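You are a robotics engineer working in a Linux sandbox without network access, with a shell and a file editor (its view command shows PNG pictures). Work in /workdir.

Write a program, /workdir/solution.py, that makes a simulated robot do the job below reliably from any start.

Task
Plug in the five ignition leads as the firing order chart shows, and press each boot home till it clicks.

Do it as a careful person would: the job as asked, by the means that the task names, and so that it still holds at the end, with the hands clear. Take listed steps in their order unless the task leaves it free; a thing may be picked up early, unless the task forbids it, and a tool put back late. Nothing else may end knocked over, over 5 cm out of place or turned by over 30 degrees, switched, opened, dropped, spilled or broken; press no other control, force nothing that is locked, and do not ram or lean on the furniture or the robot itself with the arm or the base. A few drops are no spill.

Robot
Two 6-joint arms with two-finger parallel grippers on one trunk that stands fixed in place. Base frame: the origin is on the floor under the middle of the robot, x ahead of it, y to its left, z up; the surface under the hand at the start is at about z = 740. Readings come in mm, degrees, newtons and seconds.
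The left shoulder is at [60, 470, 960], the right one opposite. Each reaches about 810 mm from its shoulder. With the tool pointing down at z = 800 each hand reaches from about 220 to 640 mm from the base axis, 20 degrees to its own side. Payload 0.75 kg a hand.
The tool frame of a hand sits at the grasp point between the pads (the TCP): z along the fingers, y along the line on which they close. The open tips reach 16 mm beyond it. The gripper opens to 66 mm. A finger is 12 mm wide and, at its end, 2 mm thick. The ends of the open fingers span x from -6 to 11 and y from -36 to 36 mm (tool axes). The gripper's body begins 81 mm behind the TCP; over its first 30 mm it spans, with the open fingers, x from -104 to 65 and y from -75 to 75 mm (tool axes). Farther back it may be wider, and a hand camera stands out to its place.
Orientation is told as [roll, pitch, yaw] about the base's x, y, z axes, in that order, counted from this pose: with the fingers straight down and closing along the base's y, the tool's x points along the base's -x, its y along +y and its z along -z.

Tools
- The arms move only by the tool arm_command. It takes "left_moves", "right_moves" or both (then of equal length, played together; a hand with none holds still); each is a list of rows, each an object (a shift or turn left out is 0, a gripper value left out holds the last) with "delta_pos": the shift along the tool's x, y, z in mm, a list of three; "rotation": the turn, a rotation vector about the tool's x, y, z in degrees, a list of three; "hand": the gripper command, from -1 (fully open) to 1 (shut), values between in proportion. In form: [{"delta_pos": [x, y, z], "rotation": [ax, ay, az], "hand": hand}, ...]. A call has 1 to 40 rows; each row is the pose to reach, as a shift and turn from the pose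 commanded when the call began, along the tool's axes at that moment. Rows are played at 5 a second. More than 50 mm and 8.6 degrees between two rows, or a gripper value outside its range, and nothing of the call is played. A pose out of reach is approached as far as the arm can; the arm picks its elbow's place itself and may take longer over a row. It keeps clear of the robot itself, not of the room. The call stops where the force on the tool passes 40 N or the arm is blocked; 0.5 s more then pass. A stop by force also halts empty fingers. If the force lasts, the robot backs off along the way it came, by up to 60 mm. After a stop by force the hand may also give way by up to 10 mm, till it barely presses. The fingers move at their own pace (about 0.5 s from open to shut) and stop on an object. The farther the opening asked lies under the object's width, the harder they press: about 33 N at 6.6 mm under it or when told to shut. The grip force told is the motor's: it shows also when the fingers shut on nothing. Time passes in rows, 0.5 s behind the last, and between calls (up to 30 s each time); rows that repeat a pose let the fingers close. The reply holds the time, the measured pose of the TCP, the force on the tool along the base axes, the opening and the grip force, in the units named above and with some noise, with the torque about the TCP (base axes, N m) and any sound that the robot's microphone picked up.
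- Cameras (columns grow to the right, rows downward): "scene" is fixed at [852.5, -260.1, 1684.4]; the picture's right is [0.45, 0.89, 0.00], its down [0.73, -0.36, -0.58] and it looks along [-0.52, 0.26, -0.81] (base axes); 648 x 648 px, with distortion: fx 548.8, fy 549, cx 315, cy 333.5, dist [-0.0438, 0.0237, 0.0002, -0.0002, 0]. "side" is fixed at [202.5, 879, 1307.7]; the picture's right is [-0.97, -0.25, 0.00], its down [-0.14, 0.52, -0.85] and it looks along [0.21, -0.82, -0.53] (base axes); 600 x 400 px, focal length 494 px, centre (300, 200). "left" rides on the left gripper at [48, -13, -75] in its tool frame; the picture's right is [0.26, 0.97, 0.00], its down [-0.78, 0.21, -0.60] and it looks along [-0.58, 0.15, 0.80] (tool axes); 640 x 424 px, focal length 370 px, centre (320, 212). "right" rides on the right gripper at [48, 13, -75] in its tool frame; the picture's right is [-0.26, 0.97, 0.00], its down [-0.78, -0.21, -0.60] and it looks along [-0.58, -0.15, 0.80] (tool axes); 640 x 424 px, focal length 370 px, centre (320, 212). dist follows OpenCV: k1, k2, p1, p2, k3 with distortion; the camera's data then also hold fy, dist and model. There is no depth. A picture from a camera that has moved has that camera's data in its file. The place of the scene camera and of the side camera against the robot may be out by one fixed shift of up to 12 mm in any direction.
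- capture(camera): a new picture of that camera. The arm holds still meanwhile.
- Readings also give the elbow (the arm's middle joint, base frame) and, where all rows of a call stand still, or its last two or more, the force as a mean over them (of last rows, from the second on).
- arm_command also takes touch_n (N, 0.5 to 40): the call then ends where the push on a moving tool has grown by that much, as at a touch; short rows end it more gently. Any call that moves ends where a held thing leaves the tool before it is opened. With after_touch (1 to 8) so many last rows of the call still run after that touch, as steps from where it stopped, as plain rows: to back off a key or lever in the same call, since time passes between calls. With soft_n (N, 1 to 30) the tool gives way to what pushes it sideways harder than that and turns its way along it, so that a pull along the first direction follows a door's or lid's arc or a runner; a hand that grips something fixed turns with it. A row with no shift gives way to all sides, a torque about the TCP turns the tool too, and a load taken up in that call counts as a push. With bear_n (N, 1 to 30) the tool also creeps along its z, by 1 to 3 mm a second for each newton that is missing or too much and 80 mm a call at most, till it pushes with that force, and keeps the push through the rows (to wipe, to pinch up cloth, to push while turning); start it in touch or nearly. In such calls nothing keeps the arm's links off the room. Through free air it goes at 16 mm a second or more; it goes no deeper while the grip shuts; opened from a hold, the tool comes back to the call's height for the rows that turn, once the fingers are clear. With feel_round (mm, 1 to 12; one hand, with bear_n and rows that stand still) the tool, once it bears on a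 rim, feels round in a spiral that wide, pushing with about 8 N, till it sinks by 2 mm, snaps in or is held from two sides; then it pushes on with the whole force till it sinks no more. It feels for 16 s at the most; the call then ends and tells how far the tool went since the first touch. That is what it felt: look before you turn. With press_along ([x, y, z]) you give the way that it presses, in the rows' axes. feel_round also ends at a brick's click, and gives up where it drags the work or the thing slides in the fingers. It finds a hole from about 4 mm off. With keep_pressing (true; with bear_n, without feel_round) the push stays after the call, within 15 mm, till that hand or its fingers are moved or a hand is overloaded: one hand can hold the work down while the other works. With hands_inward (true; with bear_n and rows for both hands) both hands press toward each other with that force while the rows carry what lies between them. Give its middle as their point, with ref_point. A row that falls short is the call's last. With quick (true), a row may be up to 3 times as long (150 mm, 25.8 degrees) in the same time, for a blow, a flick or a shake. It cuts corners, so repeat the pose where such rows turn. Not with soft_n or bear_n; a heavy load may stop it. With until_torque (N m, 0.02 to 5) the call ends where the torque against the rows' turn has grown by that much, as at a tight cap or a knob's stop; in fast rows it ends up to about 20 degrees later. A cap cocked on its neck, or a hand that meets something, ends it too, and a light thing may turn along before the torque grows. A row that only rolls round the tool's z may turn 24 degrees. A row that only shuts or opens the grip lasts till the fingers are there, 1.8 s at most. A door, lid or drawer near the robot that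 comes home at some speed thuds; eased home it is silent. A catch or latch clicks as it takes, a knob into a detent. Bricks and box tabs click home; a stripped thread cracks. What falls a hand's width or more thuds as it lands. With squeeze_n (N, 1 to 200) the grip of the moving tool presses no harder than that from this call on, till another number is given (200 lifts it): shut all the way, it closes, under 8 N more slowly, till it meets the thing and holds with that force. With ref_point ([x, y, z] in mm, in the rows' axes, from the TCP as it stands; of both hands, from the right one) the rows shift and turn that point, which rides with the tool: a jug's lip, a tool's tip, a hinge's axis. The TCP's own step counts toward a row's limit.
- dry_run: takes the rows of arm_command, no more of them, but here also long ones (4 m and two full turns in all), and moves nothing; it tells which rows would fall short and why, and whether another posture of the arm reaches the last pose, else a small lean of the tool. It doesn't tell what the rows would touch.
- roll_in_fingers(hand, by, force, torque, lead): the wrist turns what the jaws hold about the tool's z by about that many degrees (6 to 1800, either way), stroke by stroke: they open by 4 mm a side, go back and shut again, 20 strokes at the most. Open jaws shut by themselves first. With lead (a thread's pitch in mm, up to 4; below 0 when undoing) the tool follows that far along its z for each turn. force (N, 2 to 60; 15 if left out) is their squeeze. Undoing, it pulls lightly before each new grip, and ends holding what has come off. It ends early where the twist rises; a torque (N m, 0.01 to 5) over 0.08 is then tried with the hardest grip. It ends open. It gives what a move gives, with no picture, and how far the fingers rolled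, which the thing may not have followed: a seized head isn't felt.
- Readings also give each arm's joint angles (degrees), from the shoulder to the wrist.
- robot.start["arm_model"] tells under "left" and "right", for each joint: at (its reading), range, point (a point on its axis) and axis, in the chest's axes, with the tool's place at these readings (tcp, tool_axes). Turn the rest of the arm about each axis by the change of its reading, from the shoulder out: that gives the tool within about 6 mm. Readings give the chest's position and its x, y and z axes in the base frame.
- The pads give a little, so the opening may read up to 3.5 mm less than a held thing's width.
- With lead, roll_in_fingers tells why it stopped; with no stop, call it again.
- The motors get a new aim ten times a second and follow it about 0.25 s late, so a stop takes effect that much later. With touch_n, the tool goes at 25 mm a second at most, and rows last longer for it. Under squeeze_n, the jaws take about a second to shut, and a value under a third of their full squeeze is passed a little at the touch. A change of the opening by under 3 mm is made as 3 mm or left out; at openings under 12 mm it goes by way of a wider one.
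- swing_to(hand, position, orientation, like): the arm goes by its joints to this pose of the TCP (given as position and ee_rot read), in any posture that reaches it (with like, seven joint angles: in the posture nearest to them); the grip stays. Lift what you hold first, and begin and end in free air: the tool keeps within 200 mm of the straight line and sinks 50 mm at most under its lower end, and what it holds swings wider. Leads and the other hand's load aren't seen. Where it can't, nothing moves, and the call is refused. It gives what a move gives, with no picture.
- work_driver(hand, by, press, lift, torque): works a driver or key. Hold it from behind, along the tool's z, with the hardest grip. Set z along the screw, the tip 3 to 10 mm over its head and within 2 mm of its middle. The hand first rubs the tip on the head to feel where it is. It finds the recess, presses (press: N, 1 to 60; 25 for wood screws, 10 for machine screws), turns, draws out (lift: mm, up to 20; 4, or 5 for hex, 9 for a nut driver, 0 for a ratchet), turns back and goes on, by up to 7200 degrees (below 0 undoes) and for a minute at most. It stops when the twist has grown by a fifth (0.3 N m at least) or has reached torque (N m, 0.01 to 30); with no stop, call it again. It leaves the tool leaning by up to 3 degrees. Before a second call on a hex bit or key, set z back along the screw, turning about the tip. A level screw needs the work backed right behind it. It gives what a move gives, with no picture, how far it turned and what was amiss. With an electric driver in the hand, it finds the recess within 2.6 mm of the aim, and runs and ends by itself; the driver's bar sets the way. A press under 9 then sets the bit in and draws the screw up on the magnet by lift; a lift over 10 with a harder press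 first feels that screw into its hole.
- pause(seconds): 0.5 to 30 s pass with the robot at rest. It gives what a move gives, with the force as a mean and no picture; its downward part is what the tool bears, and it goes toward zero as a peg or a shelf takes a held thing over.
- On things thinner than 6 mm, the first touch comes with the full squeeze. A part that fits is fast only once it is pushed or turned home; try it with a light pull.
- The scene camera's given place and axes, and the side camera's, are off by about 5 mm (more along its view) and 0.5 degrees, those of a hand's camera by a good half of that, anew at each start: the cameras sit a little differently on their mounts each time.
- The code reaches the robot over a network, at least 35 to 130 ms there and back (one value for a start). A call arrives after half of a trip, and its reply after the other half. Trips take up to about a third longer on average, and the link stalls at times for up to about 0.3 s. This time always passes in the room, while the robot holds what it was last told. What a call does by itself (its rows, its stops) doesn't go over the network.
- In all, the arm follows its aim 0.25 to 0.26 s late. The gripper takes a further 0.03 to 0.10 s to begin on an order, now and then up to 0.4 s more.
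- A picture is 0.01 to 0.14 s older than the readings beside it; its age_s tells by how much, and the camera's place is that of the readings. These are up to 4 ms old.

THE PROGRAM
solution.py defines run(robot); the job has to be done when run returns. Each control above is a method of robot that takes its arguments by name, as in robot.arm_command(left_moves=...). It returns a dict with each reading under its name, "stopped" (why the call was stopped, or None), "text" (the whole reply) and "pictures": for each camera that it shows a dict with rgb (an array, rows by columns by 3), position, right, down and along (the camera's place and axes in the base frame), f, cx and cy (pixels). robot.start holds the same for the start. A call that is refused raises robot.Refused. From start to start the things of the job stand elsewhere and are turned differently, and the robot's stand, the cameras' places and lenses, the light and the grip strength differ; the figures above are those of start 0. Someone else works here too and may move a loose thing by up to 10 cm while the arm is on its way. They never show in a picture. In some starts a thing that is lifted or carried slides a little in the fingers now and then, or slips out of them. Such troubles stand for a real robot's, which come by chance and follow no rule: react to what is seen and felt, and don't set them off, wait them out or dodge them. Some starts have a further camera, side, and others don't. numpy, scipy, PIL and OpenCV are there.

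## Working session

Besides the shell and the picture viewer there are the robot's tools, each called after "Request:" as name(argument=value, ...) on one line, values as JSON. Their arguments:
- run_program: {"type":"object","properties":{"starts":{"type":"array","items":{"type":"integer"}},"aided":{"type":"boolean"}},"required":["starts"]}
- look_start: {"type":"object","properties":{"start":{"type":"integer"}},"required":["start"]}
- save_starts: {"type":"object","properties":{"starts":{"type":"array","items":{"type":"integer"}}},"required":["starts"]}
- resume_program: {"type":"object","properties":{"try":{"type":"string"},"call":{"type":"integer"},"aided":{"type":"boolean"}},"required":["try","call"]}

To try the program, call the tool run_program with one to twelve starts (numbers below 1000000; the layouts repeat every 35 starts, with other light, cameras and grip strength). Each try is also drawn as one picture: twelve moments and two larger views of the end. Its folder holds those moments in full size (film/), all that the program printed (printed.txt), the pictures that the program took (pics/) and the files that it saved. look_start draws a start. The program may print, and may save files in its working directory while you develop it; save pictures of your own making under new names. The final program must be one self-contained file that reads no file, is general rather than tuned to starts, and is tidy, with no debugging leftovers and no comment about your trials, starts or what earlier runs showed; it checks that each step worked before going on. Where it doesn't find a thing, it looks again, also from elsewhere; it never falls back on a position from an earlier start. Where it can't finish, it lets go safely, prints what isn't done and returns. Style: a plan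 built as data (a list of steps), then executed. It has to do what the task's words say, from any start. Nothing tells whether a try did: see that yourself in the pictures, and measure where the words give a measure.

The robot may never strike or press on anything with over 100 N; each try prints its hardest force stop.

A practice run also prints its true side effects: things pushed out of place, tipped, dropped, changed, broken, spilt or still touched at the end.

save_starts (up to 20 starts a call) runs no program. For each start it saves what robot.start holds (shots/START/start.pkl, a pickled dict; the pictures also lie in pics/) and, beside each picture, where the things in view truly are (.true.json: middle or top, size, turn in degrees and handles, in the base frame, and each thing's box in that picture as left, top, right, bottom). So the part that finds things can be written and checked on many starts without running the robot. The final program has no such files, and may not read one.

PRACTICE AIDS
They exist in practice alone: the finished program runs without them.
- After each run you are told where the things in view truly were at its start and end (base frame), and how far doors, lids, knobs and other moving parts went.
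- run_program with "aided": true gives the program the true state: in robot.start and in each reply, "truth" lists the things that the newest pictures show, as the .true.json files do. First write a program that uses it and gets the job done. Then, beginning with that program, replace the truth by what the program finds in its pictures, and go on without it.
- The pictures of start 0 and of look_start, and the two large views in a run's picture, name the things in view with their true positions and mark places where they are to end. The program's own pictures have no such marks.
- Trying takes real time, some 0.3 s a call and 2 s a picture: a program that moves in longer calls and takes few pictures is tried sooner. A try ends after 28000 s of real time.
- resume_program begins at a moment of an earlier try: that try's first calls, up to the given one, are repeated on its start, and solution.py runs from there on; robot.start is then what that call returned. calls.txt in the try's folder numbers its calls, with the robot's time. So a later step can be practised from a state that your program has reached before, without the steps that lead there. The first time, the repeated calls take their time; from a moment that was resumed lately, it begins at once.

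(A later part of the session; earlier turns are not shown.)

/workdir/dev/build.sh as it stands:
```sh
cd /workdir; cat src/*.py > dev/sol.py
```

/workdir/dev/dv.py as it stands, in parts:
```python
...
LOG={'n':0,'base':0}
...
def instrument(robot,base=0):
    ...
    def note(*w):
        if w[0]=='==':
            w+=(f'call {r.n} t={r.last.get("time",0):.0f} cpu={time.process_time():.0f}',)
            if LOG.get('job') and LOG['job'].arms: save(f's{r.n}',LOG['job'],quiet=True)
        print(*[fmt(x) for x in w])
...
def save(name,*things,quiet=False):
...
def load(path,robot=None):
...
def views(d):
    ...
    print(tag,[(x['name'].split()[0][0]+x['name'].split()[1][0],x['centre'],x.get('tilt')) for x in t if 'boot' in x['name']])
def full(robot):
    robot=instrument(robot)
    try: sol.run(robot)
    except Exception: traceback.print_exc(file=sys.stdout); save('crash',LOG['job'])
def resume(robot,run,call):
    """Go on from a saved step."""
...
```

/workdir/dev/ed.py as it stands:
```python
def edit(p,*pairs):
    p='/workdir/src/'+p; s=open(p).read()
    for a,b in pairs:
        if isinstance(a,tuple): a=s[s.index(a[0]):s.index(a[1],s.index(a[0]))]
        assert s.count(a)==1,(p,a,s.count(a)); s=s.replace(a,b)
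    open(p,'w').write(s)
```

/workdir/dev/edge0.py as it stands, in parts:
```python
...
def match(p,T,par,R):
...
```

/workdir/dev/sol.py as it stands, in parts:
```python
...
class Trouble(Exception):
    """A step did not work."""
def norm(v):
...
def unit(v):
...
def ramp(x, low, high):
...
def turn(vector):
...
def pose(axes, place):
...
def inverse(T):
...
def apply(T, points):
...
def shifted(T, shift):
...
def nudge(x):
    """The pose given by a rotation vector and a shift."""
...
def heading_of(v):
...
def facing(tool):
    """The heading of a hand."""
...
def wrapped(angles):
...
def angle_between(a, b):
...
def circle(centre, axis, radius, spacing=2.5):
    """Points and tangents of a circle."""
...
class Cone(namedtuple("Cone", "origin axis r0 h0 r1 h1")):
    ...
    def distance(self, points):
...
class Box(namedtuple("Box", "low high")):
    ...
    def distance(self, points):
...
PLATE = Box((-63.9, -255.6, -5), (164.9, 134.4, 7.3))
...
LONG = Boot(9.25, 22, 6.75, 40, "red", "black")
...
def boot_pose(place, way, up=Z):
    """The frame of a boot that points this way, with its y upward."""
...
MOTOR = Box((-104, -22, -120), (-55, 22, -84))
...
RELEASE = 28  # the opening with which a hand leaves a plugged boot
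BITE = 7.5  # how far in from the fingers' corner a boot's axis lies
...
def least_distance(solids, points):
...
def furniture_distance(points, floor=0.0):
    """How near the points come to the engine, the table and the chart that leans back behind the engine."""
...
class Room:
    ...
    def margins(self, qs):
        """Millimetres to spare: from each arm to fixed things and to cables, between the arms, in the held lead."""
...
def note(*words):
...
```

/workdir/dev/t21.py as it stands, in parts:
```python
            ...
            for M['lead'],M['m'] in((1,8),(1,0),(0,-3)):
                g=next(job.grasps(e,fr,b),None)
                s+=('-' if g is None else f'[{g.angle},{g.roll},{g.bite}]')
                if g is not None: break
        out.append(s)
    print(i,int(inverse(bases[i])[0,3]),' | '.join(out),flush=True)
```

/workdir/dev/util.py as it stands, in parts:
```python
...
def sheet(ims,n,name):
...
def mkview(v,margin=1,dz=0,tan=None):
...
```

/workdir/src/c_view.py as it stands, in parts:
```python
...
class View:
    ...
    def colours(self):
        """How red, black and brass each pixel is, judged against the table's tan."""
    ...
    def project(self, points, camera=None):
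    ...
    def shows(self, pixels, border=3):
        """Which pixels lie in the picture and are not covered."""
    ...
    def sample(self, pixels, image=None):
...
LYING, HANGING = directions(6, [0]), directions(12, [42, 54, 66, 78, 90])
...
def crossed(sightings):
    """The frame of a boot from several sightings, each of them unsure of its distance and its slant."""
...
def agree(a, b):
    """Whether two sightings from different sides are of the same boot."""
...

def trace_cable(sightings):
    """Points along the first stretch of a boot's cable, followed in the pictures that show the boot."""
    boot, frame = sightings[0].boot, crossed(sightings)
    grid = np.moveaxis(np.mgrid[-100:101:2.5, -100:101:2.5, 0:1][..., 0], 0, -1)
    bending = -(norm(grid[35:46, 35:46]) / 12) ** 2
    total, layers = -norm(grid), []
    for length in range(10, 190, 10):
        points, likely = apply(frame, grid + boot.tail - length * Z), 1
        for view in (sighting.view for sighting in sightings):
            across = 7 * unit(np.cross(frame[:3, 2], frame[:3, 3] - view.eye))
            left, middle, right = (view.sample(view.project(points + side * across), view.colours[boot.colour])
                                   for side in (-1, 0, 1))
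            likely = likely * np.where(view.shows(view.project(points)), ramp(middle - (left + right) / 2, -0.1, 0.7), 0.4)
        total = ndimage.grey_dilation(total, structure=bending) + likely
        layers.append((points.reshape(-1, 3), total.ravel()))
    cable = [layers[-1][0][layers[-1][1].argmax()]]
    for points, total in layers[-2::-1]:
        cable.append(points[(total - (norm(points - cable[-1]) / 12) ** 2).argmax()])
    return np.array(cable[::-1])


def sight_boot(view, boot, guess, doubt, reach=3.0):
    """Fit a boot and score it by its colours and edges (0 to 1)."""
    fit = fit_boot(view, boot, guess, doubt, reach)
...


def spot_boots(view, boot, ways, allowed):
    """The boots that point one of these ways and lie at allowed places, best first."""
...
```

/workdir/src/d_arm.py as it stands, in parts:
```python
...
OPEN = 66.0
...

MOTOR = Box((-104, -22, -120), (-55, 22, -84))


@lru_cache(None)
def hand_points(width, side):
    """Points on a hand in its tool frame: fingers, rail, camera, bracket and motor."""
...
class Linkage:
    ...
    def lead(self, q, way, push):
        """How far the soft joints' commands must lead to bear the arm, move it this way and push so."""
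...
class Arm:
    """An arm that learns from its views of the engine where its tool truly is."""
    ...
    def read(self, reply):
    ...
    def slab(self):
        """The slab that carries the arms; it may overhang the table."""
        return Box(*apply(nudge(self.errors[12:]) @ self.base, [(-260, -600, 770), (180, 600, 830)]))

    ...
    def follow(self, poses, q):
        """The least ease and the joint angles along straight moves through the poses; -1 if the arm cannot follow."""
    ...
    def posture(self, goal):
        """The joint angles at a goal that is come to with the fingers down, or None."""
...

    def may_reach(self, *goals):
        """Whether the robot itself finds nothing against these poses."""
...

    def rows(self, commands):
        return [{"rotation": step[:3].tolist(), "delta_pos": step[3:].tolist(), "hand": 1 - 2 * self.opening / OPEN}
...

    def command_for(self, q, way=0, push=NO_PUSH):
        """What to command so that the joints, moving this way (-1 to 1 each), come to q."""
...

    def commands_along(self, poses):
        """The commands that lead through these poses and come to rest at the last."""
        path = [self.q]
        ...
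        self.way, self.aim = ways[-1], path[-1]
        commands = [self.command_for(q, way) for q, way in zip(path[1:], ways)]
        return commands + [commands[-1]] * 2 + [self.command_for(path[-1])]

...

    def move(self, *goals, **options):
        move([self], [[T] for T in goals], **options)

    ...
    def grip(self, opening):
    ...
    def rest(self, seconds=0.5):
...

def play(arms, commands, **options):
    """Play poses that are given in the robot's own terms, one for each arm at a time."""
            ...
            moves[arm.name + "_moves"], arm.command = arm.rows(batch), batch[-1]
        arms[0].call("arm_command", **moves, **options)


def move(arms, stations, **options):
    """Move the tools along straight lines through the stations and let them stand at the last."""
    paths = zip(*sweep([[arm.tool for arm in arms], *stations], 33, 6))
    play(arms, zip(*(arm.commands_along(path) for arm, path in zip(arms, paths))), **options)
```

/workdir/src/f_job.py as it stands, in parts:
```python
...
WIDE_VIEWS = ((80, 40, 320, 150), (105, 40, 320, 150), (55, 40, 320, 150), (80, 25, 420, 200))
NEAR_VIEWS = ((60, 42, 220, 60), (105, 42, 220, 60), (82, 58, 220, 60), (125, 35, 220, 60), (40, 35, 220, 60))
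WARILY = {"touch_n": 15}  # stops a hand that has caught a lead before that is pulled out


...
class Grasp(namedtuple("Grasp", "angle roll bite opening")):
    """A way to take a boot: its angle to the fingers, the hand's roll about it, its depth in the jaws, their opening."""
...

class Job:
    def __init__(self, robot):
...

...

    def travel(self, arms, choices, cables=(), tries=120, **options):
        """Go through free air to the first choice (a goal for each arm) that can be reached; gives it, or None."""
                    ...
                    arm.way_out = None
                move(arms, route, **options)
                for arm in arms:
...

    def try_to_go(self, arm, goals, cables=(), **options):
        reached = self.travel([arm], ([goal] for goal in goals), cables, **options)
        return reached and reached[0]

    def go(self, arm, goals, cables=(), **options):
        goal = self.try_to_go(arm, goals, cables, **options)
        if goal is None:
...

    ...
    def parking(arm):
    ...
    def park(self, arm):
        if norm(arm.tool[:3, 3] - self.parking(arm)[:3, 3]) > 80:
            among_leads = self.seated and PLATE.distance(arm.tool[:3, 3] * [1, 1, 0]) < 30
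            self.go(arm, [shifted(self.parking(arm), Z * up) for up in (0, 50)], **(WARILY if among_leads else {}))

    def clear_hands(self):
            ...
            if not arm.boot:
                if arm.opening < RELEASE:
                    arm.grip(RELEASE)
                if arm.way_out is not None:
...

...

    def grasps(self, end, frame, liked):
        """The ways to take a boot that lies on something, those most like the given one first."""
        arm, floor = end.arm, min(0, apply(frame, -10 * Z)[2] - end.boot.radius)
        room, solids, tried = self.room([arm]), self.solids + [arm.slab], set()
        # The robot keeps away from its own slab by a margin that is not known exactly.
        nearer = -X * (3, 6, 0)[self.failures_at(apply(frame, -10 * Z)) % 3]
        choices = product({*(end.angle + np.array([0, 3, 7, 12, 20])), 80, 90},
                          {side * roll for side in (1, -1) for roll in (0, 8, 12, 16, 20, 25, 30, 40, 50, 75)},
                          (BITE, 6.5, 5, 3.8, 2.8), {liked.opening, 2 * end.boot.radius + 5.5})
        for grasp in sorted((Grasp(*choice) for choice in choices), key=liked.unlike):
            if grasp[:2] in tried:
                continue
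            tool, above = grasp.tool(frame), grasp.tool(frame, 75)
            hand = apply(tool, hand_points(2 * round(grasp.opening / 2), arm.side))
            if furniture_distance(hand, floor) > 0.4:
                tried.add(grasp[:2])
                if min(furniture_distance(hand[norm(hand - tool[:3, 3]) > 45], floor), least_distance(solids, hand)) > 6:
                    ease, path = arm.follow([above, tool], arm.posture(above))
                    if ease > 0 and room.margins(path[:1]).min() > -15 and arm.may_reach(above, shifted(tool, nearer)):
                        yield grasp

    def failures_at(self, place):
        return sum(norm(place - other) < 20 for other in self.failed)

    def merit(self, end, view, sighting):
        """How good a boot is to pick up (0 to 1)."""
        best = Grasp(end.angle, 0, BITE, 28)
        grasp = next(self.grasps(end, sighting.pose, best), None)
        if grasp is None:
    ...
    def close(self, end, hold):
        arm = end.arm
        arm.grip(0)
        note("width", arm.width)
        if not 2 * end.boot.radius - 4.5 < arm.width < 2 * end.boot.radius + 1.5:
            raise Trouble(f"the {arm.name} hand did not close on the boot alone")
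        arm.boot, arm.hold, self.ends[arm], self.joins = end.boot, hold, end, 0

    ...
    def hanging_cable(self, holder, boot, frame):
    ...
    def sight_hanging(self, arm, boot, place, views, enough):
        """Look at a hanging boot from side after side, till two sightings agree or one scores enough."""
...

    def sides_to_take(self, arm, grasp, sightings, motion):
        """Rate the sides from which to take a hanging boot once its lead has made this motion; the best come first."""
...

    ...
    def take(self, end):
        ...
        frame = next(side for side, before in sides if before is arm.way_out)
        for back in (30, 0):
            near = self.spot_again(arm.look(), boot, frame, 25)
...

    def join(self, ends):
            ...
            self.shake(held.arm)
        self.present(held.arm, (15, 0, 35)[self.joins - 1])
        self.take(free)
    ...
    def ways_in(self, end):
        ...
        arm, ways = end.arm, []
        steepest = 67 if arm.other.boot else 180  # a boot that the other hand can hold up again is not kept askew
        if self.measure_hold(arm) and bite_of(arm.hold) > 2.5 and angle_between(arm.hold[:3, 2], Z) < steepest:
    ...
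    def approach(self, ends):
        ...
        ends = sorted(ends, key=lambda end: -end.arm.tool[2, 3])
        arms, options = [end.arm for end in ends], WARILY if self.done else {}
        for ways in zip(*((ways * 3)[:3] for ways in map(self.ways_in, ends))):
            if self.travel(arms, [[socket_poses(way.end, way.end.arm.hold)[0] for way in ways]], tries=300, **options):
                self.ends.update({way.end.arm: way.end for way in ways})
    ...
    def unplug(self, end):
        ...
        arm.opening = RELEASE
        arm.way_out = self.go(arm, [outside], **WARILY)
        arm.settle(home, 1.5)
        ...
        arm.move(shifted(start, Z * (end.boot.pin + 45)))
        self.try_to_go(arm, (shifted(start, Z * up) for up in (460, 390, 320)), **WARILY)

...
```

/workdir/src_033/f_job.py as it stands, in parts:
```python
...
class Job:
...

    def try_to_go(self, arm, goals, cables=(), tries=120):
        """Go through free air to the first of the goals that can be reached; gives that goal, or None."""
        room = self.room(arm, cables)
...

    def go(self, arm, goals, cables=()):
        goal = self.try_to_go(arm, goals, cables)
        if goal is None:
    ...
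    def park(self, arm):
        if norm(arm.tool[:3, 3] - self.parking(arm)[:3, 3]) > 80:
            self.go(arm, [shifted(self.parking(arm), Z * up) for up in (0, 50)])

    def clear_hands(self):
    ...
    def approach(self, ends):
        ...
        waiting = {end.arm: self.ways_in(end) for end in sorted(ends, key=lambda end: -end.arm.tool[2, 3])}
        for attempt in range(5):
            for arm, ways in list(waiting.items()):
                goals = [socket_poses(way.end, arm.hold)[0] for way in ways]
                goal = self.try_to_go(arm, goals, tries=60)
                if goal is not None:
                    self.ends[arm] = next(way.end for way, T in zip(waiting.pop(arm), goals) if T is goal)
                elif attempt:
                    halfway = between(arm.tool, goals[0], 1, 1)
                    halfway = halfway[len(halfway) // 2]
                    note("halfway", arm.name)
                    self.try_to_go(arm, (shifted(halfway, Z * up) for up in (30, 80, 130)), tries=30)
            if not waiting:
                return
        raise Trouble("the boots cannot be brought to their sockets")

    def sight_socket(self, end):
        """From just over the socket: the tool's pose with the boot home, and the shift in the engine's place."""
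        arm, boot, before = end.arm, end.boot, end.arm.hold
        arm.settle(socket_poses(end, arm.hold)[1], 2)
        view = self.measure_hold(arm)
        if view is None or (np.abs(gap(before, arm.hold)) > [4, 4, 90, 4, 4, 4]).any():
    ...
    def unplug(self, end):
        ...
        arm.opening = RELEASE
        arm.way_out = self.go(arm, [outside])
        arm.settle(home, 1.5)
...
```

```bash
cd /workdir/dev; python3 - <<'E'
from ed import edit
edit('d_arm.py',
(('    def may_reach(self, *goals):','    def rows('),
'''    def slab_gap(self, command, opening):
        """What a commanded pose has to spare before the robot finds it too near its own slab."""
        hand = apply(command, hand_points(2 * round(opening / 2), self.side))
        return min(SLAB.distance(hand).min() - 8, SLAB.distance(apply(command, -123 * Z)) - 82)

'''),
('''        """The slab that carries the arms; it may overhang the table."""
        return Box(*apply(nudge(self.errors[12:]) @ self.base, [(-260, -600, 770), (180, 600, 830)]))''',
'''        return Box(*apply(nudge(self.errors[12:]) @ self.base, SLAB))'''),
('''MOTOR = Box((-104, -22, -120), (-55, 22, -84))
''','''MOTOR = Box((-104, -22, -120), (-55, 22, -84))
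SLAB = Box((-260, -600, 770), (180, 600, 830))  # carries the arms and may overhang the table; in the base frame
'''),
('''        commands = [self.command_for(q, way) for q, way in zip(path[1:], ways)]
''','''        commands = [self.bold_command(q, way) for q, way in zip(path[1:], ways)]
'''),
('''    def commands_along(self, poses):''','''    def bold_command(self, q, way):
        """The command that makes up for as much of the friction as the slab allows."""
        commands = (self.command_for(q, share * way) for share in (1, 0.7, 0.4))
        return next((T for T in commands if self.slab_gap(T, self.opening) > 0), self.command_for(q))

    def commands_along(self, poses):'''),
)
edit('f_job.py',
(('    def grasps(self, end, frame, liked):','    def failures_at('),
'''    def grasps(self, end, frame, liked):
        """The ways to take a boot that lies on something, those most like the given one first."""
        arm, middle = end.arm, apply(frame, -10 * Z)
        room, solids, floor = self.room([arm]), self.solids + [arm.slab], min(0, middle[2] - end.boot.radius)
        choices = product({*(end.angle + np.array([0, 3, 7, 12, 20])), 80, 90},
                          {side * roll for side in (1, -1) for roll in (0, 8, 12, 16, 20, 25, 30, 40, 50, 75)},
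                          (BITE, 6.5, 5, 3.8, 2.8), {liked.opening, 2 * end.boot.radius + 5.5})
        tried, cramped = set(), []
        for grasp in sorted((Grasp(*choice) for choice in choices), key=liked.unlike):
            key = grasp._replace(bite=0)
            if key in tried:
                continue
            tool, above = grasp.tool(frame), grasp.tool(frame, 75)
            hand = apply(tool, hand_points(2 * round(grasp.opening / 2), arm.side))
            if furniture_distance(hand, floor) > 0.4:
                tried.add(key)
                if min(furniture_distance(hand[norm(hand - tool[:3, 3]) > 45], floor), least_distance(solids, hand)) > 6:
                    ease, path = arm.follow([above, tool], arm.posture(above))
                    if ease > 0 and room.margins(path[:1]).min() > -15:
                        gap = min(arm.slab_gap(arm.command_for(path[-1], way), grasp.opening)
                                  for way in (0, np.sign(path[-1] - path[-2])))
                        if gap > 2:
                            yield grasp
                        elif arm.slab_gap(arm.command_for(path[-1]), grasp.opening) > 0:
                            cramped.append((-gap, grasp))
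        yield from (grasp for _, grasp in sorted(cramped))

'''))
E
sh build.sh; python3 - <<'E'
import re
s=open('t21.py').read()
s=re.sub(r"SLAB=Box.*?Arm.may_reach=may\n","",s,flags=re.S)
s=re.sub(r"            for M\['lead'\].*?break\n","""            g=next(job.grasps(e,fr,b),None)
            if g is not None:
                _,p=a.follow([g.tool(fr,75),g.tool(fr)],a.posture(g.tool(fr,75))); gp=[round(a.slab_gap(a.command_for(p[-1],w),g.opening)) for w in (0,np.sign(p[-1]-p[-2]))]
            s+=('-' if g is None else f'[{g.angle},{g.roll},{g.bite},{g.opening}]{gp}')
""",s,flags=re.S)
open('t21.py','w').write(s)
E
time (python3 t21.py $(seq 0 17) > /tmp/o1 & python3 t21.py $(seq 18 34) > /tmp/o2; wait); cat /tmp/o1 /tmp/o2
```

```text
0 406 [225 229] L[55,20,2.8,22.0][11, 5] | [231 -85] L[55,-16,3.8,22.0][10, 3] R[55,-16,3.8,22.0][10, 3]
8 346 [201 157] L[75,20,2.8,22.0][4, 0] | [ 245 -154] R[62,-12,5,22.0][11, 4]
10 340 [206 220] L[90,20,2.8,22.0][8, 3] | [199 -94] L[80,-20,2.8,22.0][0, -4] R[90,-20,2.8,22.0][1, -3]
14 392 [296  80] L[55,0,7.5,28][30, 30] R[55,0,7.5,28][30, 26] | [ 244 -229] R[55,0,7.5,28][5, 6]
16 351 [266 119] L[67,0,7.5,28][10, 6] R[62,0,7.5,22.0][8, 3] | [ 206 -189] R[58,-20,2.8,22.0][8, 2]
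19 397 [235 126] L[58,8,5,28][10, 3] R[55,8,5,28][10, 2] | [ 266 -186] R[55,0,7.5,28][6, 7]
20 336 [262 110] L- R- | [ 216 -201] R[55,-16,2.8,28][8, 2]
21 402 [280 169] L[55,0,7.5,28][16, 17] | [ 241 -142] L[55,-8,5,28][18, 10] R[55,-8,5,28][15, 9]
23 383 [239  22] L[67,8,5,28][13, 4] R[55,12,5,22.0][10, 4] | [ 241 -292] R[55,-12,5,22.0][10, 6]
33 391 [272 -20] L[75,0,7.5,28][23, 20] R[55,0,7.5,28][6, 7] | [ 221 -329] R[55,-16,3.8,22.0][10, 6]
real	0m4.444s
user	0m7.989s
sys	0m0.587s
```

```bash
cd /workdir/dev; python3 - <<'E'
from ed import edit
edit('c_view.py',
(('def trace_cable(sightings):','def sight_boot('),
'''def trace_cable(sightings):
    """Points along the first stretch of a boot's cable, followed in the pictures that show the boot."""
    boot, frame = sightings[0].boot, crossed(sightings)
    bends = np.unique([size * np.array(way) for size in (0.13, 0.33) for way in product((-1, 0, 1), repeat=3)], axis=0)
    paths, totals = apply(frame, [[boot.tail + 8 * Z, boot.tail]]), np.zeros(1)
    for _ in range(26):
        before = unit(paths[:, -1] - paths[:, -2])[:, None]
        ways = unit(before + bends)
        points, likely = paths[:, -1:] + 8 * ways, 1
        for view in (sighting.view for sighting in sightings):
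            across = 6.5 * unit(np.cross(ways, points - view.eye))
            left, middle, right = (view.sample(view.project(points + side * across), view.colours[boot.colour])
                                   for side in (-1, 0, 1))
            likely = likely * np.where(view.shows(view.project(points)), ramp(middle - (left + right) / 2, -0.1, 0.7), 0.4)
        totals = (totals[:, None] + likely - 2 * norm(ways - before) ** 2).ravel()
        # Of the paths that end alike, only the best is followed further.
        order, points = np.argsort(-totals)[:4000], points.reshape(-1, 3)
        best = order[np.sort(np.unique(np.round(points[order] / 2), axis=0, return_index=True)[1])[:300]]
        paths, totals = np.concatenate([paths[best // len(bends)], points[best, None]], axis=1), totals[best]
    return paths[0, 1:]


'''))
edit('f_job.py',
('''                        gap = min(arm.slab_gap(arm.command_for(path[-1], way), grasp.opening)
                                  for way in (0, np.sign(path[-1] - path[-2])))
                        if gap > 2:
                            yield grasp
                        elif arm.slab_gap(arm.command_for(path[-1]), grasp.opening) > 0:
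                            cramped.append((-gap, grasp))
''','''                        resting, moving = (arm.slab_gap(arm.command_for(path[-1], way), grasp.opening)
                                           for way in (0, np.sign(path[-1] - path[-2])))
                        if min(resting, moving) > 2:
                            yield grasp
                        elif resting > 0:
                            cramped.append((-min(resting, moving), grasp))
'''))
E
sh build.sh; cat > t17.py <<'E'
import sys,re,time; from dv import *; from util import *
ims=[]
RAIL=Box((-32,-67,-111),(32,67,-81))
for a in sys.argv[1:]:
    run,i,j,b=a.split(','); V=views('/workdir/runs/'+run); boot=eval(b); S=[]
    for k in (int(i),int(j)):
        w=mkview(V[k],5,tan=V[k][8]); w.tan=V[k][8]
        S.append(spot_boots(w,boot,HANGING,lambda p:(np.abs(p[:,0]+120)<70)&(np.abs(p[:,2]-135)<60))[0])
    t=time.time(); c=trace_cable(S); fr=crossed(S); t=time.time()-t
    T=V[int(j)+1][4]; T=pose(T[:3,:3],T[:3,3]); g=Grasp(angle_between(T[:3,2],fr[:3,2]),0,9,50); side=boot_pose(fr[:3,3],fr[:3,2],-T[:3,2])
    print(a,agree(*S),'%.1fs'%t,'angle %.0f'%g.angle,'|',*[''.join(str(int(min(9,least_distance([MOTOR,RAIL],apply(inverse(g._replace(angle=g.angle+m).tool(side,back)),c))/2))) for back in range(-10,71,5)) for m in(0,8,16)])
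    for s in S:
        im=s.view.rgb.copy()
        for u in s.view.project(c): cv2.circle(im,tuple(np.round(u).astype(int)),3,(0,255,255),1)
        ims.append(cv2.resize(im[:,60:580],None,fx=.5,fy=.5,interpolation=cv2.INTER_AREA))
sheet(ims,6,'a')
E
grep -n 'hang \|refind' ../runs/035_start50/log.txt | cut -c1-60 | sed -n 18,75p | sed 's/^[0-9]*://' | awk '{printf "%s %s %s; ", $1,$2,$3}'; python3 t17.py 034_start43,47,48,LONG 034_start50,29,30,LONG 034_start50,15,16,SHORT 034_start45,86,87,BLACK 035_start50,39,40,SHORT 035_start50,48,49,SHORT 035_start50,29,30,LONG 034_start43,53,54,LONG 034_start43,15,16,SHORT
```

```text
v33@171 refind [-1.75; v35@183 hang []; v36@185 hang [(0.55,; hang offset [; v37@189 hang [(0.91,; v38@191 hang [(1.0,; hang offset [; v39@195 hang [(0.79,; v40@197 hang [(1.0,; v41@199 refind [-0.14; v42@201 refind [; v43@204 refind [-1.1; v44@215 hang []; v45@217 hang []; v46@219 hang []; v47@221 hang [(0.73,; hang offset [; v48@225 hang [(0.82,; v49@227 hang [(1.0,; v50@229 refind [; v51@235 refind [; v52@239 refind [; v53@249 hang []; v54@251 hang [(0.99,; hang offset [; v55@255 hang [(0.87,; v56@257 hang [(1.0,; hang offset [; v57@261 hang [(0.56,; v58@263 hang [(1.0,; v59@265 refind [-3.33; v60@268 refind [; v61@271 refind [; v63@289 refind [-0.99; v64@292 refind [-0.24; v65@302 hang [(1.0,; hang offset [; v66@306 hang [(0.84,; v67@308 hang [(1.0,; v68@310 refind [; v69@314 refind [-0.92; v70@319 refind [; v71@330 hang [(1.0,; hang offset [; v72@333 hang [(0.84,; v73@335 hang [(1.0,; v74@337 refind [; v75@341 refind [; v76@344 refind [; v79@355 hang [(1.0,; hang offset [; v80@359 hang [(0.63,; v81@361 hang [(1.0,; v82@363 hang [(0.85,; v83@365 refind [; v84@369 refind [; v85@372 refind [; v86@382 hang [(1.0,; 034_start43,47,48,LONG True 0.4s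 angle 53 | 00000000000000024 00000000001246899 00000124579999999
034_start50,29,30,LONG True 0.3s angle 80 | 25799999999999999 99999999999999999 99999999999999999
034_start50,15,16,SHORT True 0.3s angle 60 | 89999999999999999 99999999999999999 99999999999999999
034_start45,86,87,BLACK True 0.4s angle 55 | 89999999999999999 99999999999999999 99999999999999999
035_start50,39,40,SHORT True 0.3s angle 60 | 00000000000001357 00000000000357999 00000001246899999
035_start50,48,49,SHORT True 0.4s angle 60 | 00000000000000246 00000000000246899 00000001246899999
035_start50,29,30,LONG True 0.3s angle 54 | 33234568999999999 23467999999999999 57899999999999999
034_start43,53,54,LONG True 0.3s angle 53 | 00000000000000235 00000000012457999 00001245789999999
034_start43,15,16,SHORT True 0.4s angle 55 | 00135799999999999 57999999999999999 99999999999999999
```

View /workdir/v/a.png

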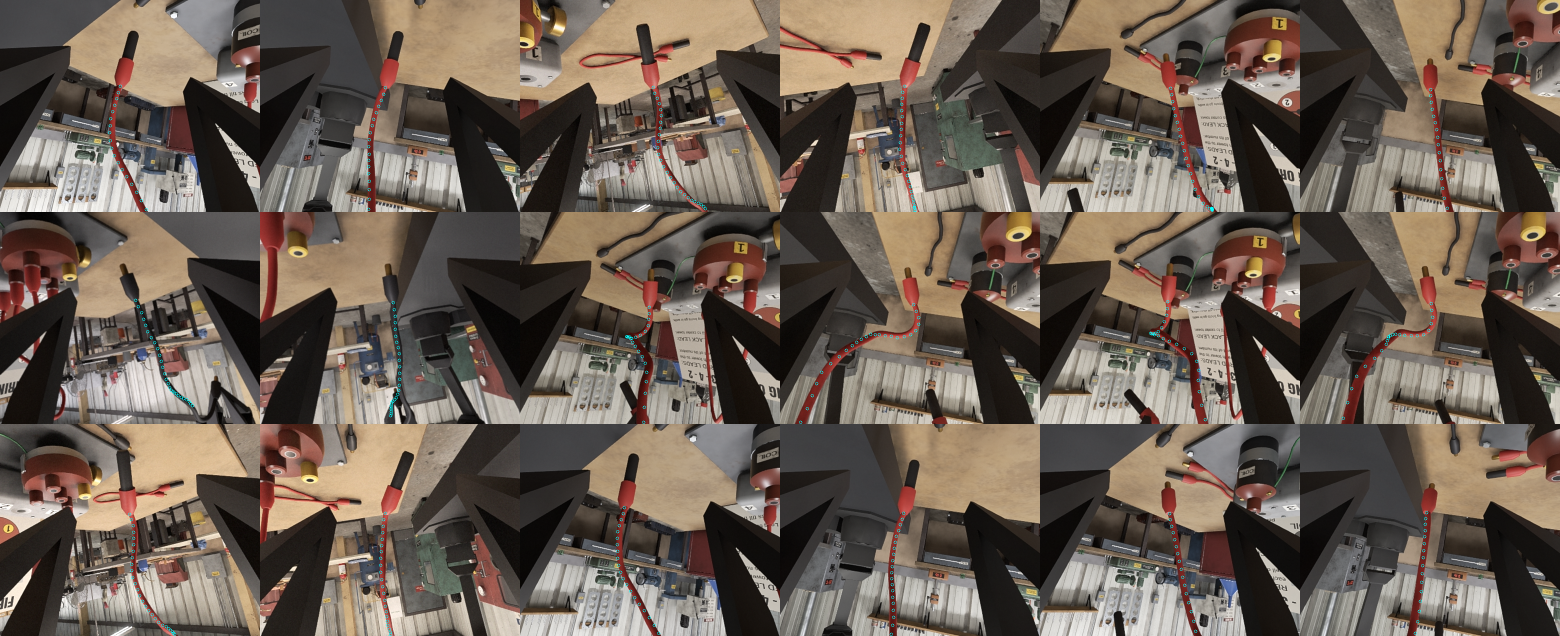

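```bash
cd /workdir/dev; python3 - <<'E'
from ed import edit
edit('d_arm.py',
('''MOTOR = Box((-104, -22, -120), (-55, 22, -84))
''','''MOTOR, RAIL = Box((-104, -22, -120), (-55, 22, -84)), Box((-32, -67, -111), (32, 67, -81))
'''))
edit('f_job.py',
('''WARILY = {"touch_n": 15}  # stops a hand that has caught a lead before that is pulled out
''',''),
('''            among_leads = self.seated and PLATE.distance(arm.tool[:3, 3] * [1, 1, 0]) < 30
            self.go(arm, [shifted(self.parking(arm), Z * up) for up in (0, 50)], **(WARILY if among_leads else {}))
''','''            self.go(arm, [shifted(self.parking(arm), Z * up) for up in (0, 50)])
'''),
('''tries=120, **options):''','tries=120):'),
('move(arms, route, **options)','move(arms, route)'),
('''    def try_to_go(self, arm, goals, cables=(), **options):
        reached = self.travel([arm], ([goal] for goal in goals), cables, **options)''',
'''    def try_to_go(self, arm, goals, cables=(), tries=120):
        reached = self.travel([arm], ([goal] for goal in goals), cables, tries)'''),
('''    def go(self, arm, goals, cables=(), **options):
        goal = self.try_to_go(arm, goals, cables, **options)''','''    def go(self, arm, goals, cables=()):
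        goal = self.try_to_go(arm, goals, cables)'''),
('''        arms, options = [end.arm for end in ends], WARILY if self.done else {}
''','''        arms = [end.arm for end in ends]
'''),
('tries=300, **options)','tries=300)'),
('(460, 390, 320)), **WARILY)','(460, 390, 320)))'),
('[outside], **WARILY)','[outside])'),
('''                if arm.opening < RELEASE:
''','''                if not arm.opening:
'''),
('''        arm = end.arm
        arm.grip(0)
''','''        arm, opening = end.arm, end.arm.opening
        arm.grip(0)
'''),
('''            raise Trouble(f"the {arm.name} hand did not close on the boot alone")''','''            arm.grip(opening)
            raise Trouble(f"the {arm.name} hand did not close on the boot alone")'''),
('steepest = 67 if','steepest = 77 if'),
(('    def sides_to_take(','        for back in (30, 0):'),
'''    def sides_to_take(self, end, frame, cable, held):
        """Rate the ways to take a boot that hangs by this cable from a hand with the pose held; the best come first."""
        arm, first = end.arm, max(end.angle, 53)
        room, holding, rated = self.room([arm, arm.other]), arm.other.posture(held), []
        for roll in range(0, 360, 10) if holding is not None else ():
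            rolled = frame @ nudge([0, 0, roll, 0, 0, 0])
            for angle in range(first, 62 if end.boot is LONG else 72, 7):
                grasp = Grasp(angle, 0, BITE + 1.5, 50)
                # The gripper's body would push a cable aside that bows toward it.
                rubs = sum(least_distance([MOTOR, RAIL], apply(inverse(grasp.tool(rolled, back)), cable)) < 5
                           for back in range(-10, 71, 5))
                before, tool = grasp.tool(rolled, 70), grasp.tool(rolled)
                ease, path = arm.follow([before, tool], arm.posture(before)) if rubs < 6 else (-1, [])
                if ease > 0:
                    fixed, arches, holder, _, apart, _ = np.min([room.margins([path[k], holding]) for k in (0, -1)], 0)
                    behind = abs(wrapped(heading_of(held[:3, 3] - tool[:3, 3]) - facing(tool)))
                    spare = min(ease / 25, min(fixed, holder, apart) / 25 + 0.6, 1)
                    flaws = (0.13 * rubs + (angle - first) / (25 if end.boot is LONG else 60) + 0.5 * ramp(behind, 100, 160)
                             + 0.5 * ramp(-arches, 0, 35) + abs(facing(tool) + 75 * arm.side) / 400)
                    rated += [Side(spare - flaws, rolled, grasp)] * int(spare > 0)
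                if not rubs:
                    break
        rated.sort(key=lambda side: -side.rating)
        note("sides", round(facing(held)), [(round(o[0], 2), round(heading_of(-o[1][:3, 1])), o[2].angle) for o in rated[:3]])
        return rated

    def bring_round(self, end):
        """Have the other hand shift and turn the lead till its hanging boot is handy; gives sightings and sides."""
        arm, holder, meeting = end.arm, end.arm.other, self.meeting(end.arm.other)
        sightings = self.sight_hanging(arm, end.boot, meeting, WIDE_VIEWS, 0.45)
        for enough in (np.inf, 0.6, 0.45, 0.25, 0):
            if not sightings:
                raise Trouble("the hanging boot is not to be seen")
            frame, cable, held = crossed(sightings), trace_cable(sightings), holder.tool
            sides = self.sides_to_take(end, frame, cable, held) if len(sightings) == 2 else []
            if sides and sides[0].rating > enough:
                return sightings, cable, sides[:6]
            place, rated = apply(frame, -10 * Z), []
            note("hang offset", turn(-Z * facing(held)) @ (place - held[:3, 3]))
            for yaw in (0, 25, -25, 50, -50, 75, -75, 100, -100):
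                motion = pose(turn(Z * yaw), meeting - turn(Z * yaw) @ place)
                rated += [(side.rating - abs(yaw) / 600, motion @ held)
                          for side in self.sides_to_take(end, motion @ frame, apply(motion, cable), motion @ held)[:1]]
                if rated and rated[-1][0] > 0.8:
                    break
            if len(sightings) == 2 and not rated:
                break
            self.try_to_go(holder, [goal for _, goal in sorted(rated, key=lambda choice: -choice[0])], tries=30)
            holder.rest(1.5)
            sightings = self.sight_hanging(arm, end.boot, apply(holder.tool @ inverse(held), place), NEAR_VIEWS, np.inf)
        raise Trouble("the hanging boot does not come handy")

    def take(self, end):
        """Take the boot that hangs from the other hand."""
        arm, boot = end.arm, end.boot
        arm.opening = OPEN
        sightings, cable, sides = self.bring_round(end)
        goals, frame = [side.grasp.tool(side.frame, 70) for side in sides], sides[0].frame
        arm.opening = sides[0].grasp.opening
        arm.way_out = self.go(arm, goals, [cable, self.hanging_cable(arm.other, boot, frame), apply(frame, [boot.tip])])
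        _, frame, grasp = next(side for side, goal in zip(sides, goals) if goal is arm.way_out)
'''),
('''class Job:''','''Side = namedtuple("Side", "rating frame grasp")


class Job:'''),
)
edit('d_arm.py',('def move(self, *goals, **options):\n        move([self], [[T] for T in goals], **options)','def move(self, goal):\n        move([self], [[goal]])'),
('def play(arms, commands, **options):','def play(arms, commands):'),('**moves, **options)','**moves)'),('def move(arms, stations, **options):','def move(arms, stations):'),('zip(arms, paths))), **options)','zip(arms, paths))))'))
E
sh build.sh; cat > t23.py <<'E'
import sys,re,time; from dv import *; from util import *
for a in sys.argv[1:]:
    run,i,j,b=a.split(','); d='/workdir/runs/'+run; V=views(d); boot=eval(b); S=[]; log=open(d+'/log.txt').read()
    call=int(re.search(rf'v{j}@(\d+)',log)[1]); st=[m for m in re.findall(r'join call (\d+)',log) if int(m)<call][-1]
    job,=load(f'{d}/st/s{st}.st'); R=rec.load(d); r=[x[2] for x in R[:call] if 'left_position' in x[2]][-1]
    for arm in job.arms: arm.read(r)
    end=next(e for l,es in job.order if l.name==job.lead.name for e in es if not e.arm.boot); end=end._replace(boot=boot)
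    for k in (int(i),int(j)):
        w=mkview(V[k],5,tan=V[k][8]); w.tan=V[k][8]
        S.append(spot_boots(w,boot,HANGING,lambda p:(np.abs(p[:,0]+120)<70)&(np.abs(p[:,2]-135)<60))[0])
    sol.note=lambda *a:None; t=time.time()
    frame,cable,held=crossed(S),trace_cable(S),end.arm.other.tool; place=apply(frame,-10*Z); out=[]
    for yaw in (0, 25, -25, 50, -50, 75, -75, 100, -100):
        m=pose(turn(Z*yaw),job.meeting(end.arm.other)-turn(Z*yaw)@place)
        s=job.sides_to_take(end,m@frame,apply(m,cable),m@held)
        out.append(f'{yaw}:'+(f'{s[0].rating:.2f}/{heading_of(-s[0].frame[:3,1]):.0f}/{s[0].grasp.angle}' if s else '-'))
    print(a,end.arm.name,round(facing(held)),*out,'%.0fs'%(time.time()-t))
E
python3 t23.py 034_start43,47,48,LONG 034_start50,29,30,LONG 034_start50,15,16,SHORT 034_start45,86,87,BLACK 035_start50,39,40,SHORT 035_start50,48,49,SHORT 035_start50,29,30,LONG 034_start43,53,54,LONG 034_start43,15,16,SHORT 035_start50,57,58,SHORT 035_start50,72,73,SHORT
```

```text
034_start43,47,48,LONG left 81 0:0.90/-37/53 25:0.89/-32/53 -25:0.74/-42/53 50:0.83/-7/53 -50:0.74/-107/53 75:0.74/-102/53 -75:- 100:- -100:- 5s
034_start50,29,30,LONG right -50 0:0.88/101/53 25:0.33/19/53 -25:0.99/94/53 50:- -50:0.99/85/53 75:- -75:0.99/75/53 100:- -100:- 4s
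034_start50,15,16,SHORT left 50 0:0.99/-78/60 25:0.93/-104/60 -25:1.00/-74/60 50:0.76/11/60 -50:0.97/-80/60 75:- -75:0.98/-86/60 100:- -100:- 6s
034_start45,86,87,BLACK right -90 0:0.92/40/55 25:0.93/45/55 -25:0.90/35/55 50:0.87/51/55 -50:0.89/30/55 75:0.69/66/55 -75:- 100:0.59/110/55 -100:- 9s
035_start50,39,40,SHORT left 55 0:0.37/-103/60 25:0.47/-78/60 -25:0.12/-25/60 50:- -50:0.18/-50/60 75:- -75:0.10/-75/60 100:- -100:0.16/-100/60 4s
035_start50,48,49,SHORT left 55 0:0.48/-14/60 25:- -25:0.54/-39/60 50:- -50:0.46/-54/60 75:- -75:0.58/-89/60 100:- -100:0.52/-114/60 4s
035_start50,29,30,LONG right -54 0:0.99/95/53 25:0.17/13/53 -25:1.00/89/53 50:- -50:1.00/79/53 75:- -75:1.00/69/53 100:- -100:- 4s
034_start43,53,54,LONG left 80 0:0.84/-40/53 25:0.88/-25/53 -25:0.61/-35/53 50:0.81/-0/53 -50:0.76/-100/53 75:0.73/-105/53 -75:- 100:- -100:- 4s
034_start43,15,16,SHORT left 80 0:0.81/2/55 25:0.62/8/55 -25:0.87/-23/55 50:0.47/-147/55 -50:0.85/-19/55 75:- -75:0.95/-92/55 100:- -100:0.94/-98/55 6s
035_start50,57,58,SHORT left 35 0:0.03/-2/67 25:0.04/-80/60 -25:0.09/-27/67 50:-0.58/-45/67 -50:0.04/-52/67 75:-0.08/-30/60 -75:-0.09/-38/60 100:- -100:0.13/-102/67 5sTraceback (most recent call last):
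  File "/workdir/dev/t23.py", line 10, in <module>
    S.append(spot_boots(w,boot,HANGING,lambda p:(np.abs(p[:,0]+120)<70)&(np.abs(p[:,2]-135)<60))[0])
             ~~~~~~~~~~~~~~~~~~~~~~~~~~~~~~~~~~~~~~~~~~~~~~~~~~~~~~~~~~~~~~~~~~~~~~~~~~~~~~~~~~~^^^
IndexError: list index out of range
```

```bash
cd /workdir/dev; python3 - <<'E'
from ed import edit
edit('f_job.py',
('''                    behind = abs(wrapped(heading_of(held[:3, 3] - tool[:3, 3]) - facing(tool)))
''','''                    behind = (tool - held)[:3, 3] @ turn(Z * facing(tool)) @ X  # how far the holder stands behind
'''),
('0.5 * ramp(behind, 100, 160)','0.5 * ramp(behind, 30, 130)'),
(('        for enough in (np.inf, 0.6','            self.try_to_go(holder, [goal'),
'''        for attempt in range(5):
            if not sightings:
                raise Trouble("the hanging boot is not to be seen")
            frame, cable, held = crossed(sightings), trace_cable(sightings), holder.tool
            sure, place, rated = attempt and len(sightings) == 2, apply(frame, -10 * Z), []
            sides = self.sides_to_take(end, frame, cable, held) if sure else []
            now = sides[0].rating if sides else -1
            note("hang offset", turn(-Z * facing(held)) @ (place - held[:3, 3]))
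            for yaw in (0, 25, -25, 50, -50, 75, -75, 100, -100):
                if now > 0.7 or rated and rated[-1][0] > 0.8:
                    break
                motion = pose(turn(Z * yaw), meeting - turn(Z * yaw) @ place)
                rated += [(side.rating - abs(yaw) / 600, motion @ held)
                          for side in self.sides_to_take(end, motion @ frame, apply(motion, cable), motion @ held)[:1]]
            best = max([now] + [rating for rating, _ in rated])
            if now > max(best - 0.1 * attempt, 0.1):
                return sightings, cable, sides[:6]
            if sure and best <= 0.1:
                break
'''))
E
sh build.sh; sed -i 's/^def full(robot):/class Cap(BaseException): pass\ndef full(robot):/' dv.py
python3 - <<'E'
s=open('dv.py').read()
s=s.replace("""        if w[0]=='==':
""","""        if w[0]=='==':
            if r.last.get('time',0)>1900 and w[2]=='clear_hands': raise Cap
""").replace("""    try: sol.run(robot)
    except Exception: traceback.print_exc(file=sys.stdout); save('crash',LOG['job'])""","""    try: sol.run(robot)
    except Cap: print('capped: time')
    except Exception: traceback.print_exc(file=sys.stdout); save('crash',LOG['job'])""")
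open('dv.py','w').write(s)
E
python3 t23.py 035_start50,39,40,SHORT 035_start50,48,49,SHORT 035_start50,57,58,SHORT; sed -n '/def bring_round/,/def join/p' ../src/f_job.py
```

```text
035_start50,39,40,SHORT left 55 0:0.37/-103/60 25:0.47/-78/60 -25:0.12/-25/60 50:- -50:0.18/-50/60 75:- -75:0.10/-75/60 100:- -100:0.16/-100/60 5s
035_start50,48,49,SHORT left 55 0:0.48/-14/60 25:- -25:0.54/-39/60 50:- -50:0.46/-54/60 75:- -75:0.58/-89/60 100:- -100:0.52/-114/60 3s
035_start50,57,58,SHORT left 35 0:0.03/-2/67 25:0.04/-80/60 -25:0.09/-27/67 50:-0.58/-45/67 -50:0.04/-52/67 75:-0.08/-30/60 -75:-0.09/-38/60 100:- -100:0.13/-102/67 5s
    def bring_round(self, end):
        """Have the other hand shift and turn the lead till its hanging boot is handy; gives sightings and sides."""
        arm, holder, meeting = end.arm, end.arm.other, self.meeting(end.arm.other)
        sightings = self.sight_hanging(arm, end.boot, meeting, WIDE_VIEWS, 0.45)
        for attempt in range(5):
            if not sightings:
                raise Trouble("the hanging boot is not to be seen")
            frame, cable, held = crossed(sightings), trace_cable(sightings), holder.tool
            sure, place, rated = attempt and len(sightings) == 2, apply(frame, -10 * Z), []
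            sides = self.sides_to_take(end, frame, cable, held) if sure else []
            now = sides[0].rating if sides else -1
            note("hang offset", turn(-Z * facing(held)) @ (place - held[:3, 3]))
            for yaw in (0, 25, -25, 50, -50, 75, -75, 100, -100):
                if now > 0.7 or rated and rated[-1][0] > 0.8:
                    break
                motion = pose(turn(Z * yaw), meeting - turn(Z * yaw) @ place)
                rated += [(side.rating - abs(yaw) / 600, motion @ held)
                          for side in self.sides_to_take(end, motion @ frame, apply(motion, cable), motion @ held)[:1]]
            best = max([now] + [rating for rating, _ in rated])
            if now > max(best - 0.1 * attempt, 0.1):
                return sightings, cable, sides[:6]
            if sure and best <= 0.1:
                break
            self.try_to_go(holder, [goal for _, goal in sorted(rated, key=lambda choice: -choice[0])], tries=30)
            holder.rest(1.5)
            sightings = self.sight_hanging(arm, end.boot, apply(holder.tool @ inverse(held), place), NEAR_VIEWS, np.inf)
        raise Trouble("the hanging boot does not come handy")

    def take(self, end):
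        """Take the boot that hangs from the other hand."""
        arm, boot = end.arm, end.boot
        arm.opening = OPEN
        sightings, cable, sides = self.bring_round(end)
        goals, frame = [side.grasp.tool(side.frame, 70) for side in sides], sides[0].frame
        arm.opening = sides[0].grasp.opening
        arm.way_out = self.go(arm, goals, [cable, self.hanging_cable(arm.other, boot, frame), apply(frame, [boot.tip])])
        _, frame, grasp = next(side for side, goal in zip(sides, goals) if goal is arm.way_out)
        for back in (30, 0):
            near = self.spot_again(arm.look(), boot, frame, 25)
            if near.score > 0.7 and norm(near.middle - apply(frame, -10 * Z)) > 4:
                sightings = [near]
            elif near.score > 0.4:
                sightings.append(near)
            seen = crossed(sightings)
            frame = boot_pose(seen[:3, 3], seen[:3, 2], frame[:3, 1])
            arm.settle(grasp.tool(frame, back), 1.5)
        for _ in range(2):
            near = self.spot_again(arm.look(), boot, frame, 25)
            if near.score < 0.4 or gap(frame, near.pose)[4] > -3.5:
                break
            # The gripper's motor has met the cable and pushes the boot away.
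            grasp = grasp._replace(angle=grasp.angle + 4)
            arm.settle(grasp.tool(frame), 1.5)
        self.close(end, grasp.hold)
        arm.way_out = None

    def join(self, ends):
```

```bash
cd /workdir/dev; sed -i 's/(15, 0, 35)\[self.joins - 1\]/(15, -15, 35)[self.joins - 1]/' ../src/f_job.py; sh build.sh; python3 t18.py '034_start54' | cut -c1-150; cat > summ.py <<'E'
"""Summary of a batch's logs."""
import sys,glob,re,itertools
for d in sorted(glob.glob('/workdir/runs/'+sys.argv[1]+'_start*')):
    L=open(d+'/log.txt').read().split('\n'); ev=[(k+1,re.sub(r'; the commanded.*|\): the','',l)[:110].strip()) for k,l in enumerate(L) if re.match(r"[a-z][a-z 0-9]*: |Traceback|.*Error|Not plugged|All five|.*'(thud|pop|crack)",l)]
    print('---',d.split('start')[-1],[l for l in L if l.startswith('==')][-1].split('call')[-1])
    for t,g in list(itertools.groupby(ev,key=lambda e:e[1]))[:int(sys.argv[2]) if len(sys.argv)>2 else 12]:
        g=list(g); print('  ',g[0][0],t,f'x{len(g)}' if len(g)>1 else '')
E
```

```text
54 red lead 3 104 (['right', 'left'], 1, 0, 108.53) via 0 1s | (['left'], 1, 62, 147.53) via 0 (['right'], 1, 0, 147.86) via 0 2s
54 red lead 4 211 (['left', 'right'], 2, 123, 208.62) via 1 4s | (['left'], 1, 14, 174.20) via 1 (['right'], 1, 0, 136.04) via 0 4s
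54 red lead 2 299 (['left', 'right'], 17, 138, 226.17) via 1 4s | (['right'], 1, 0, 153.18) via 0 (['left'], 1, 0, 148.51) via 0 4s
54 black lead 393 (['right', 'left'], 22, 143, 503.92) via 2 2s | (['right'], 1, 62, 377.15) via 1 (['left'], 1, 0, 155.75) via 0 3s
54 red lead 1 498 (['right', 'left'], 38, 159, 285.61) via 2 3s | (['right'], 1, 0, 202.20) via 0 (['left'], 1, 0, 136.64) via 0 3s
```

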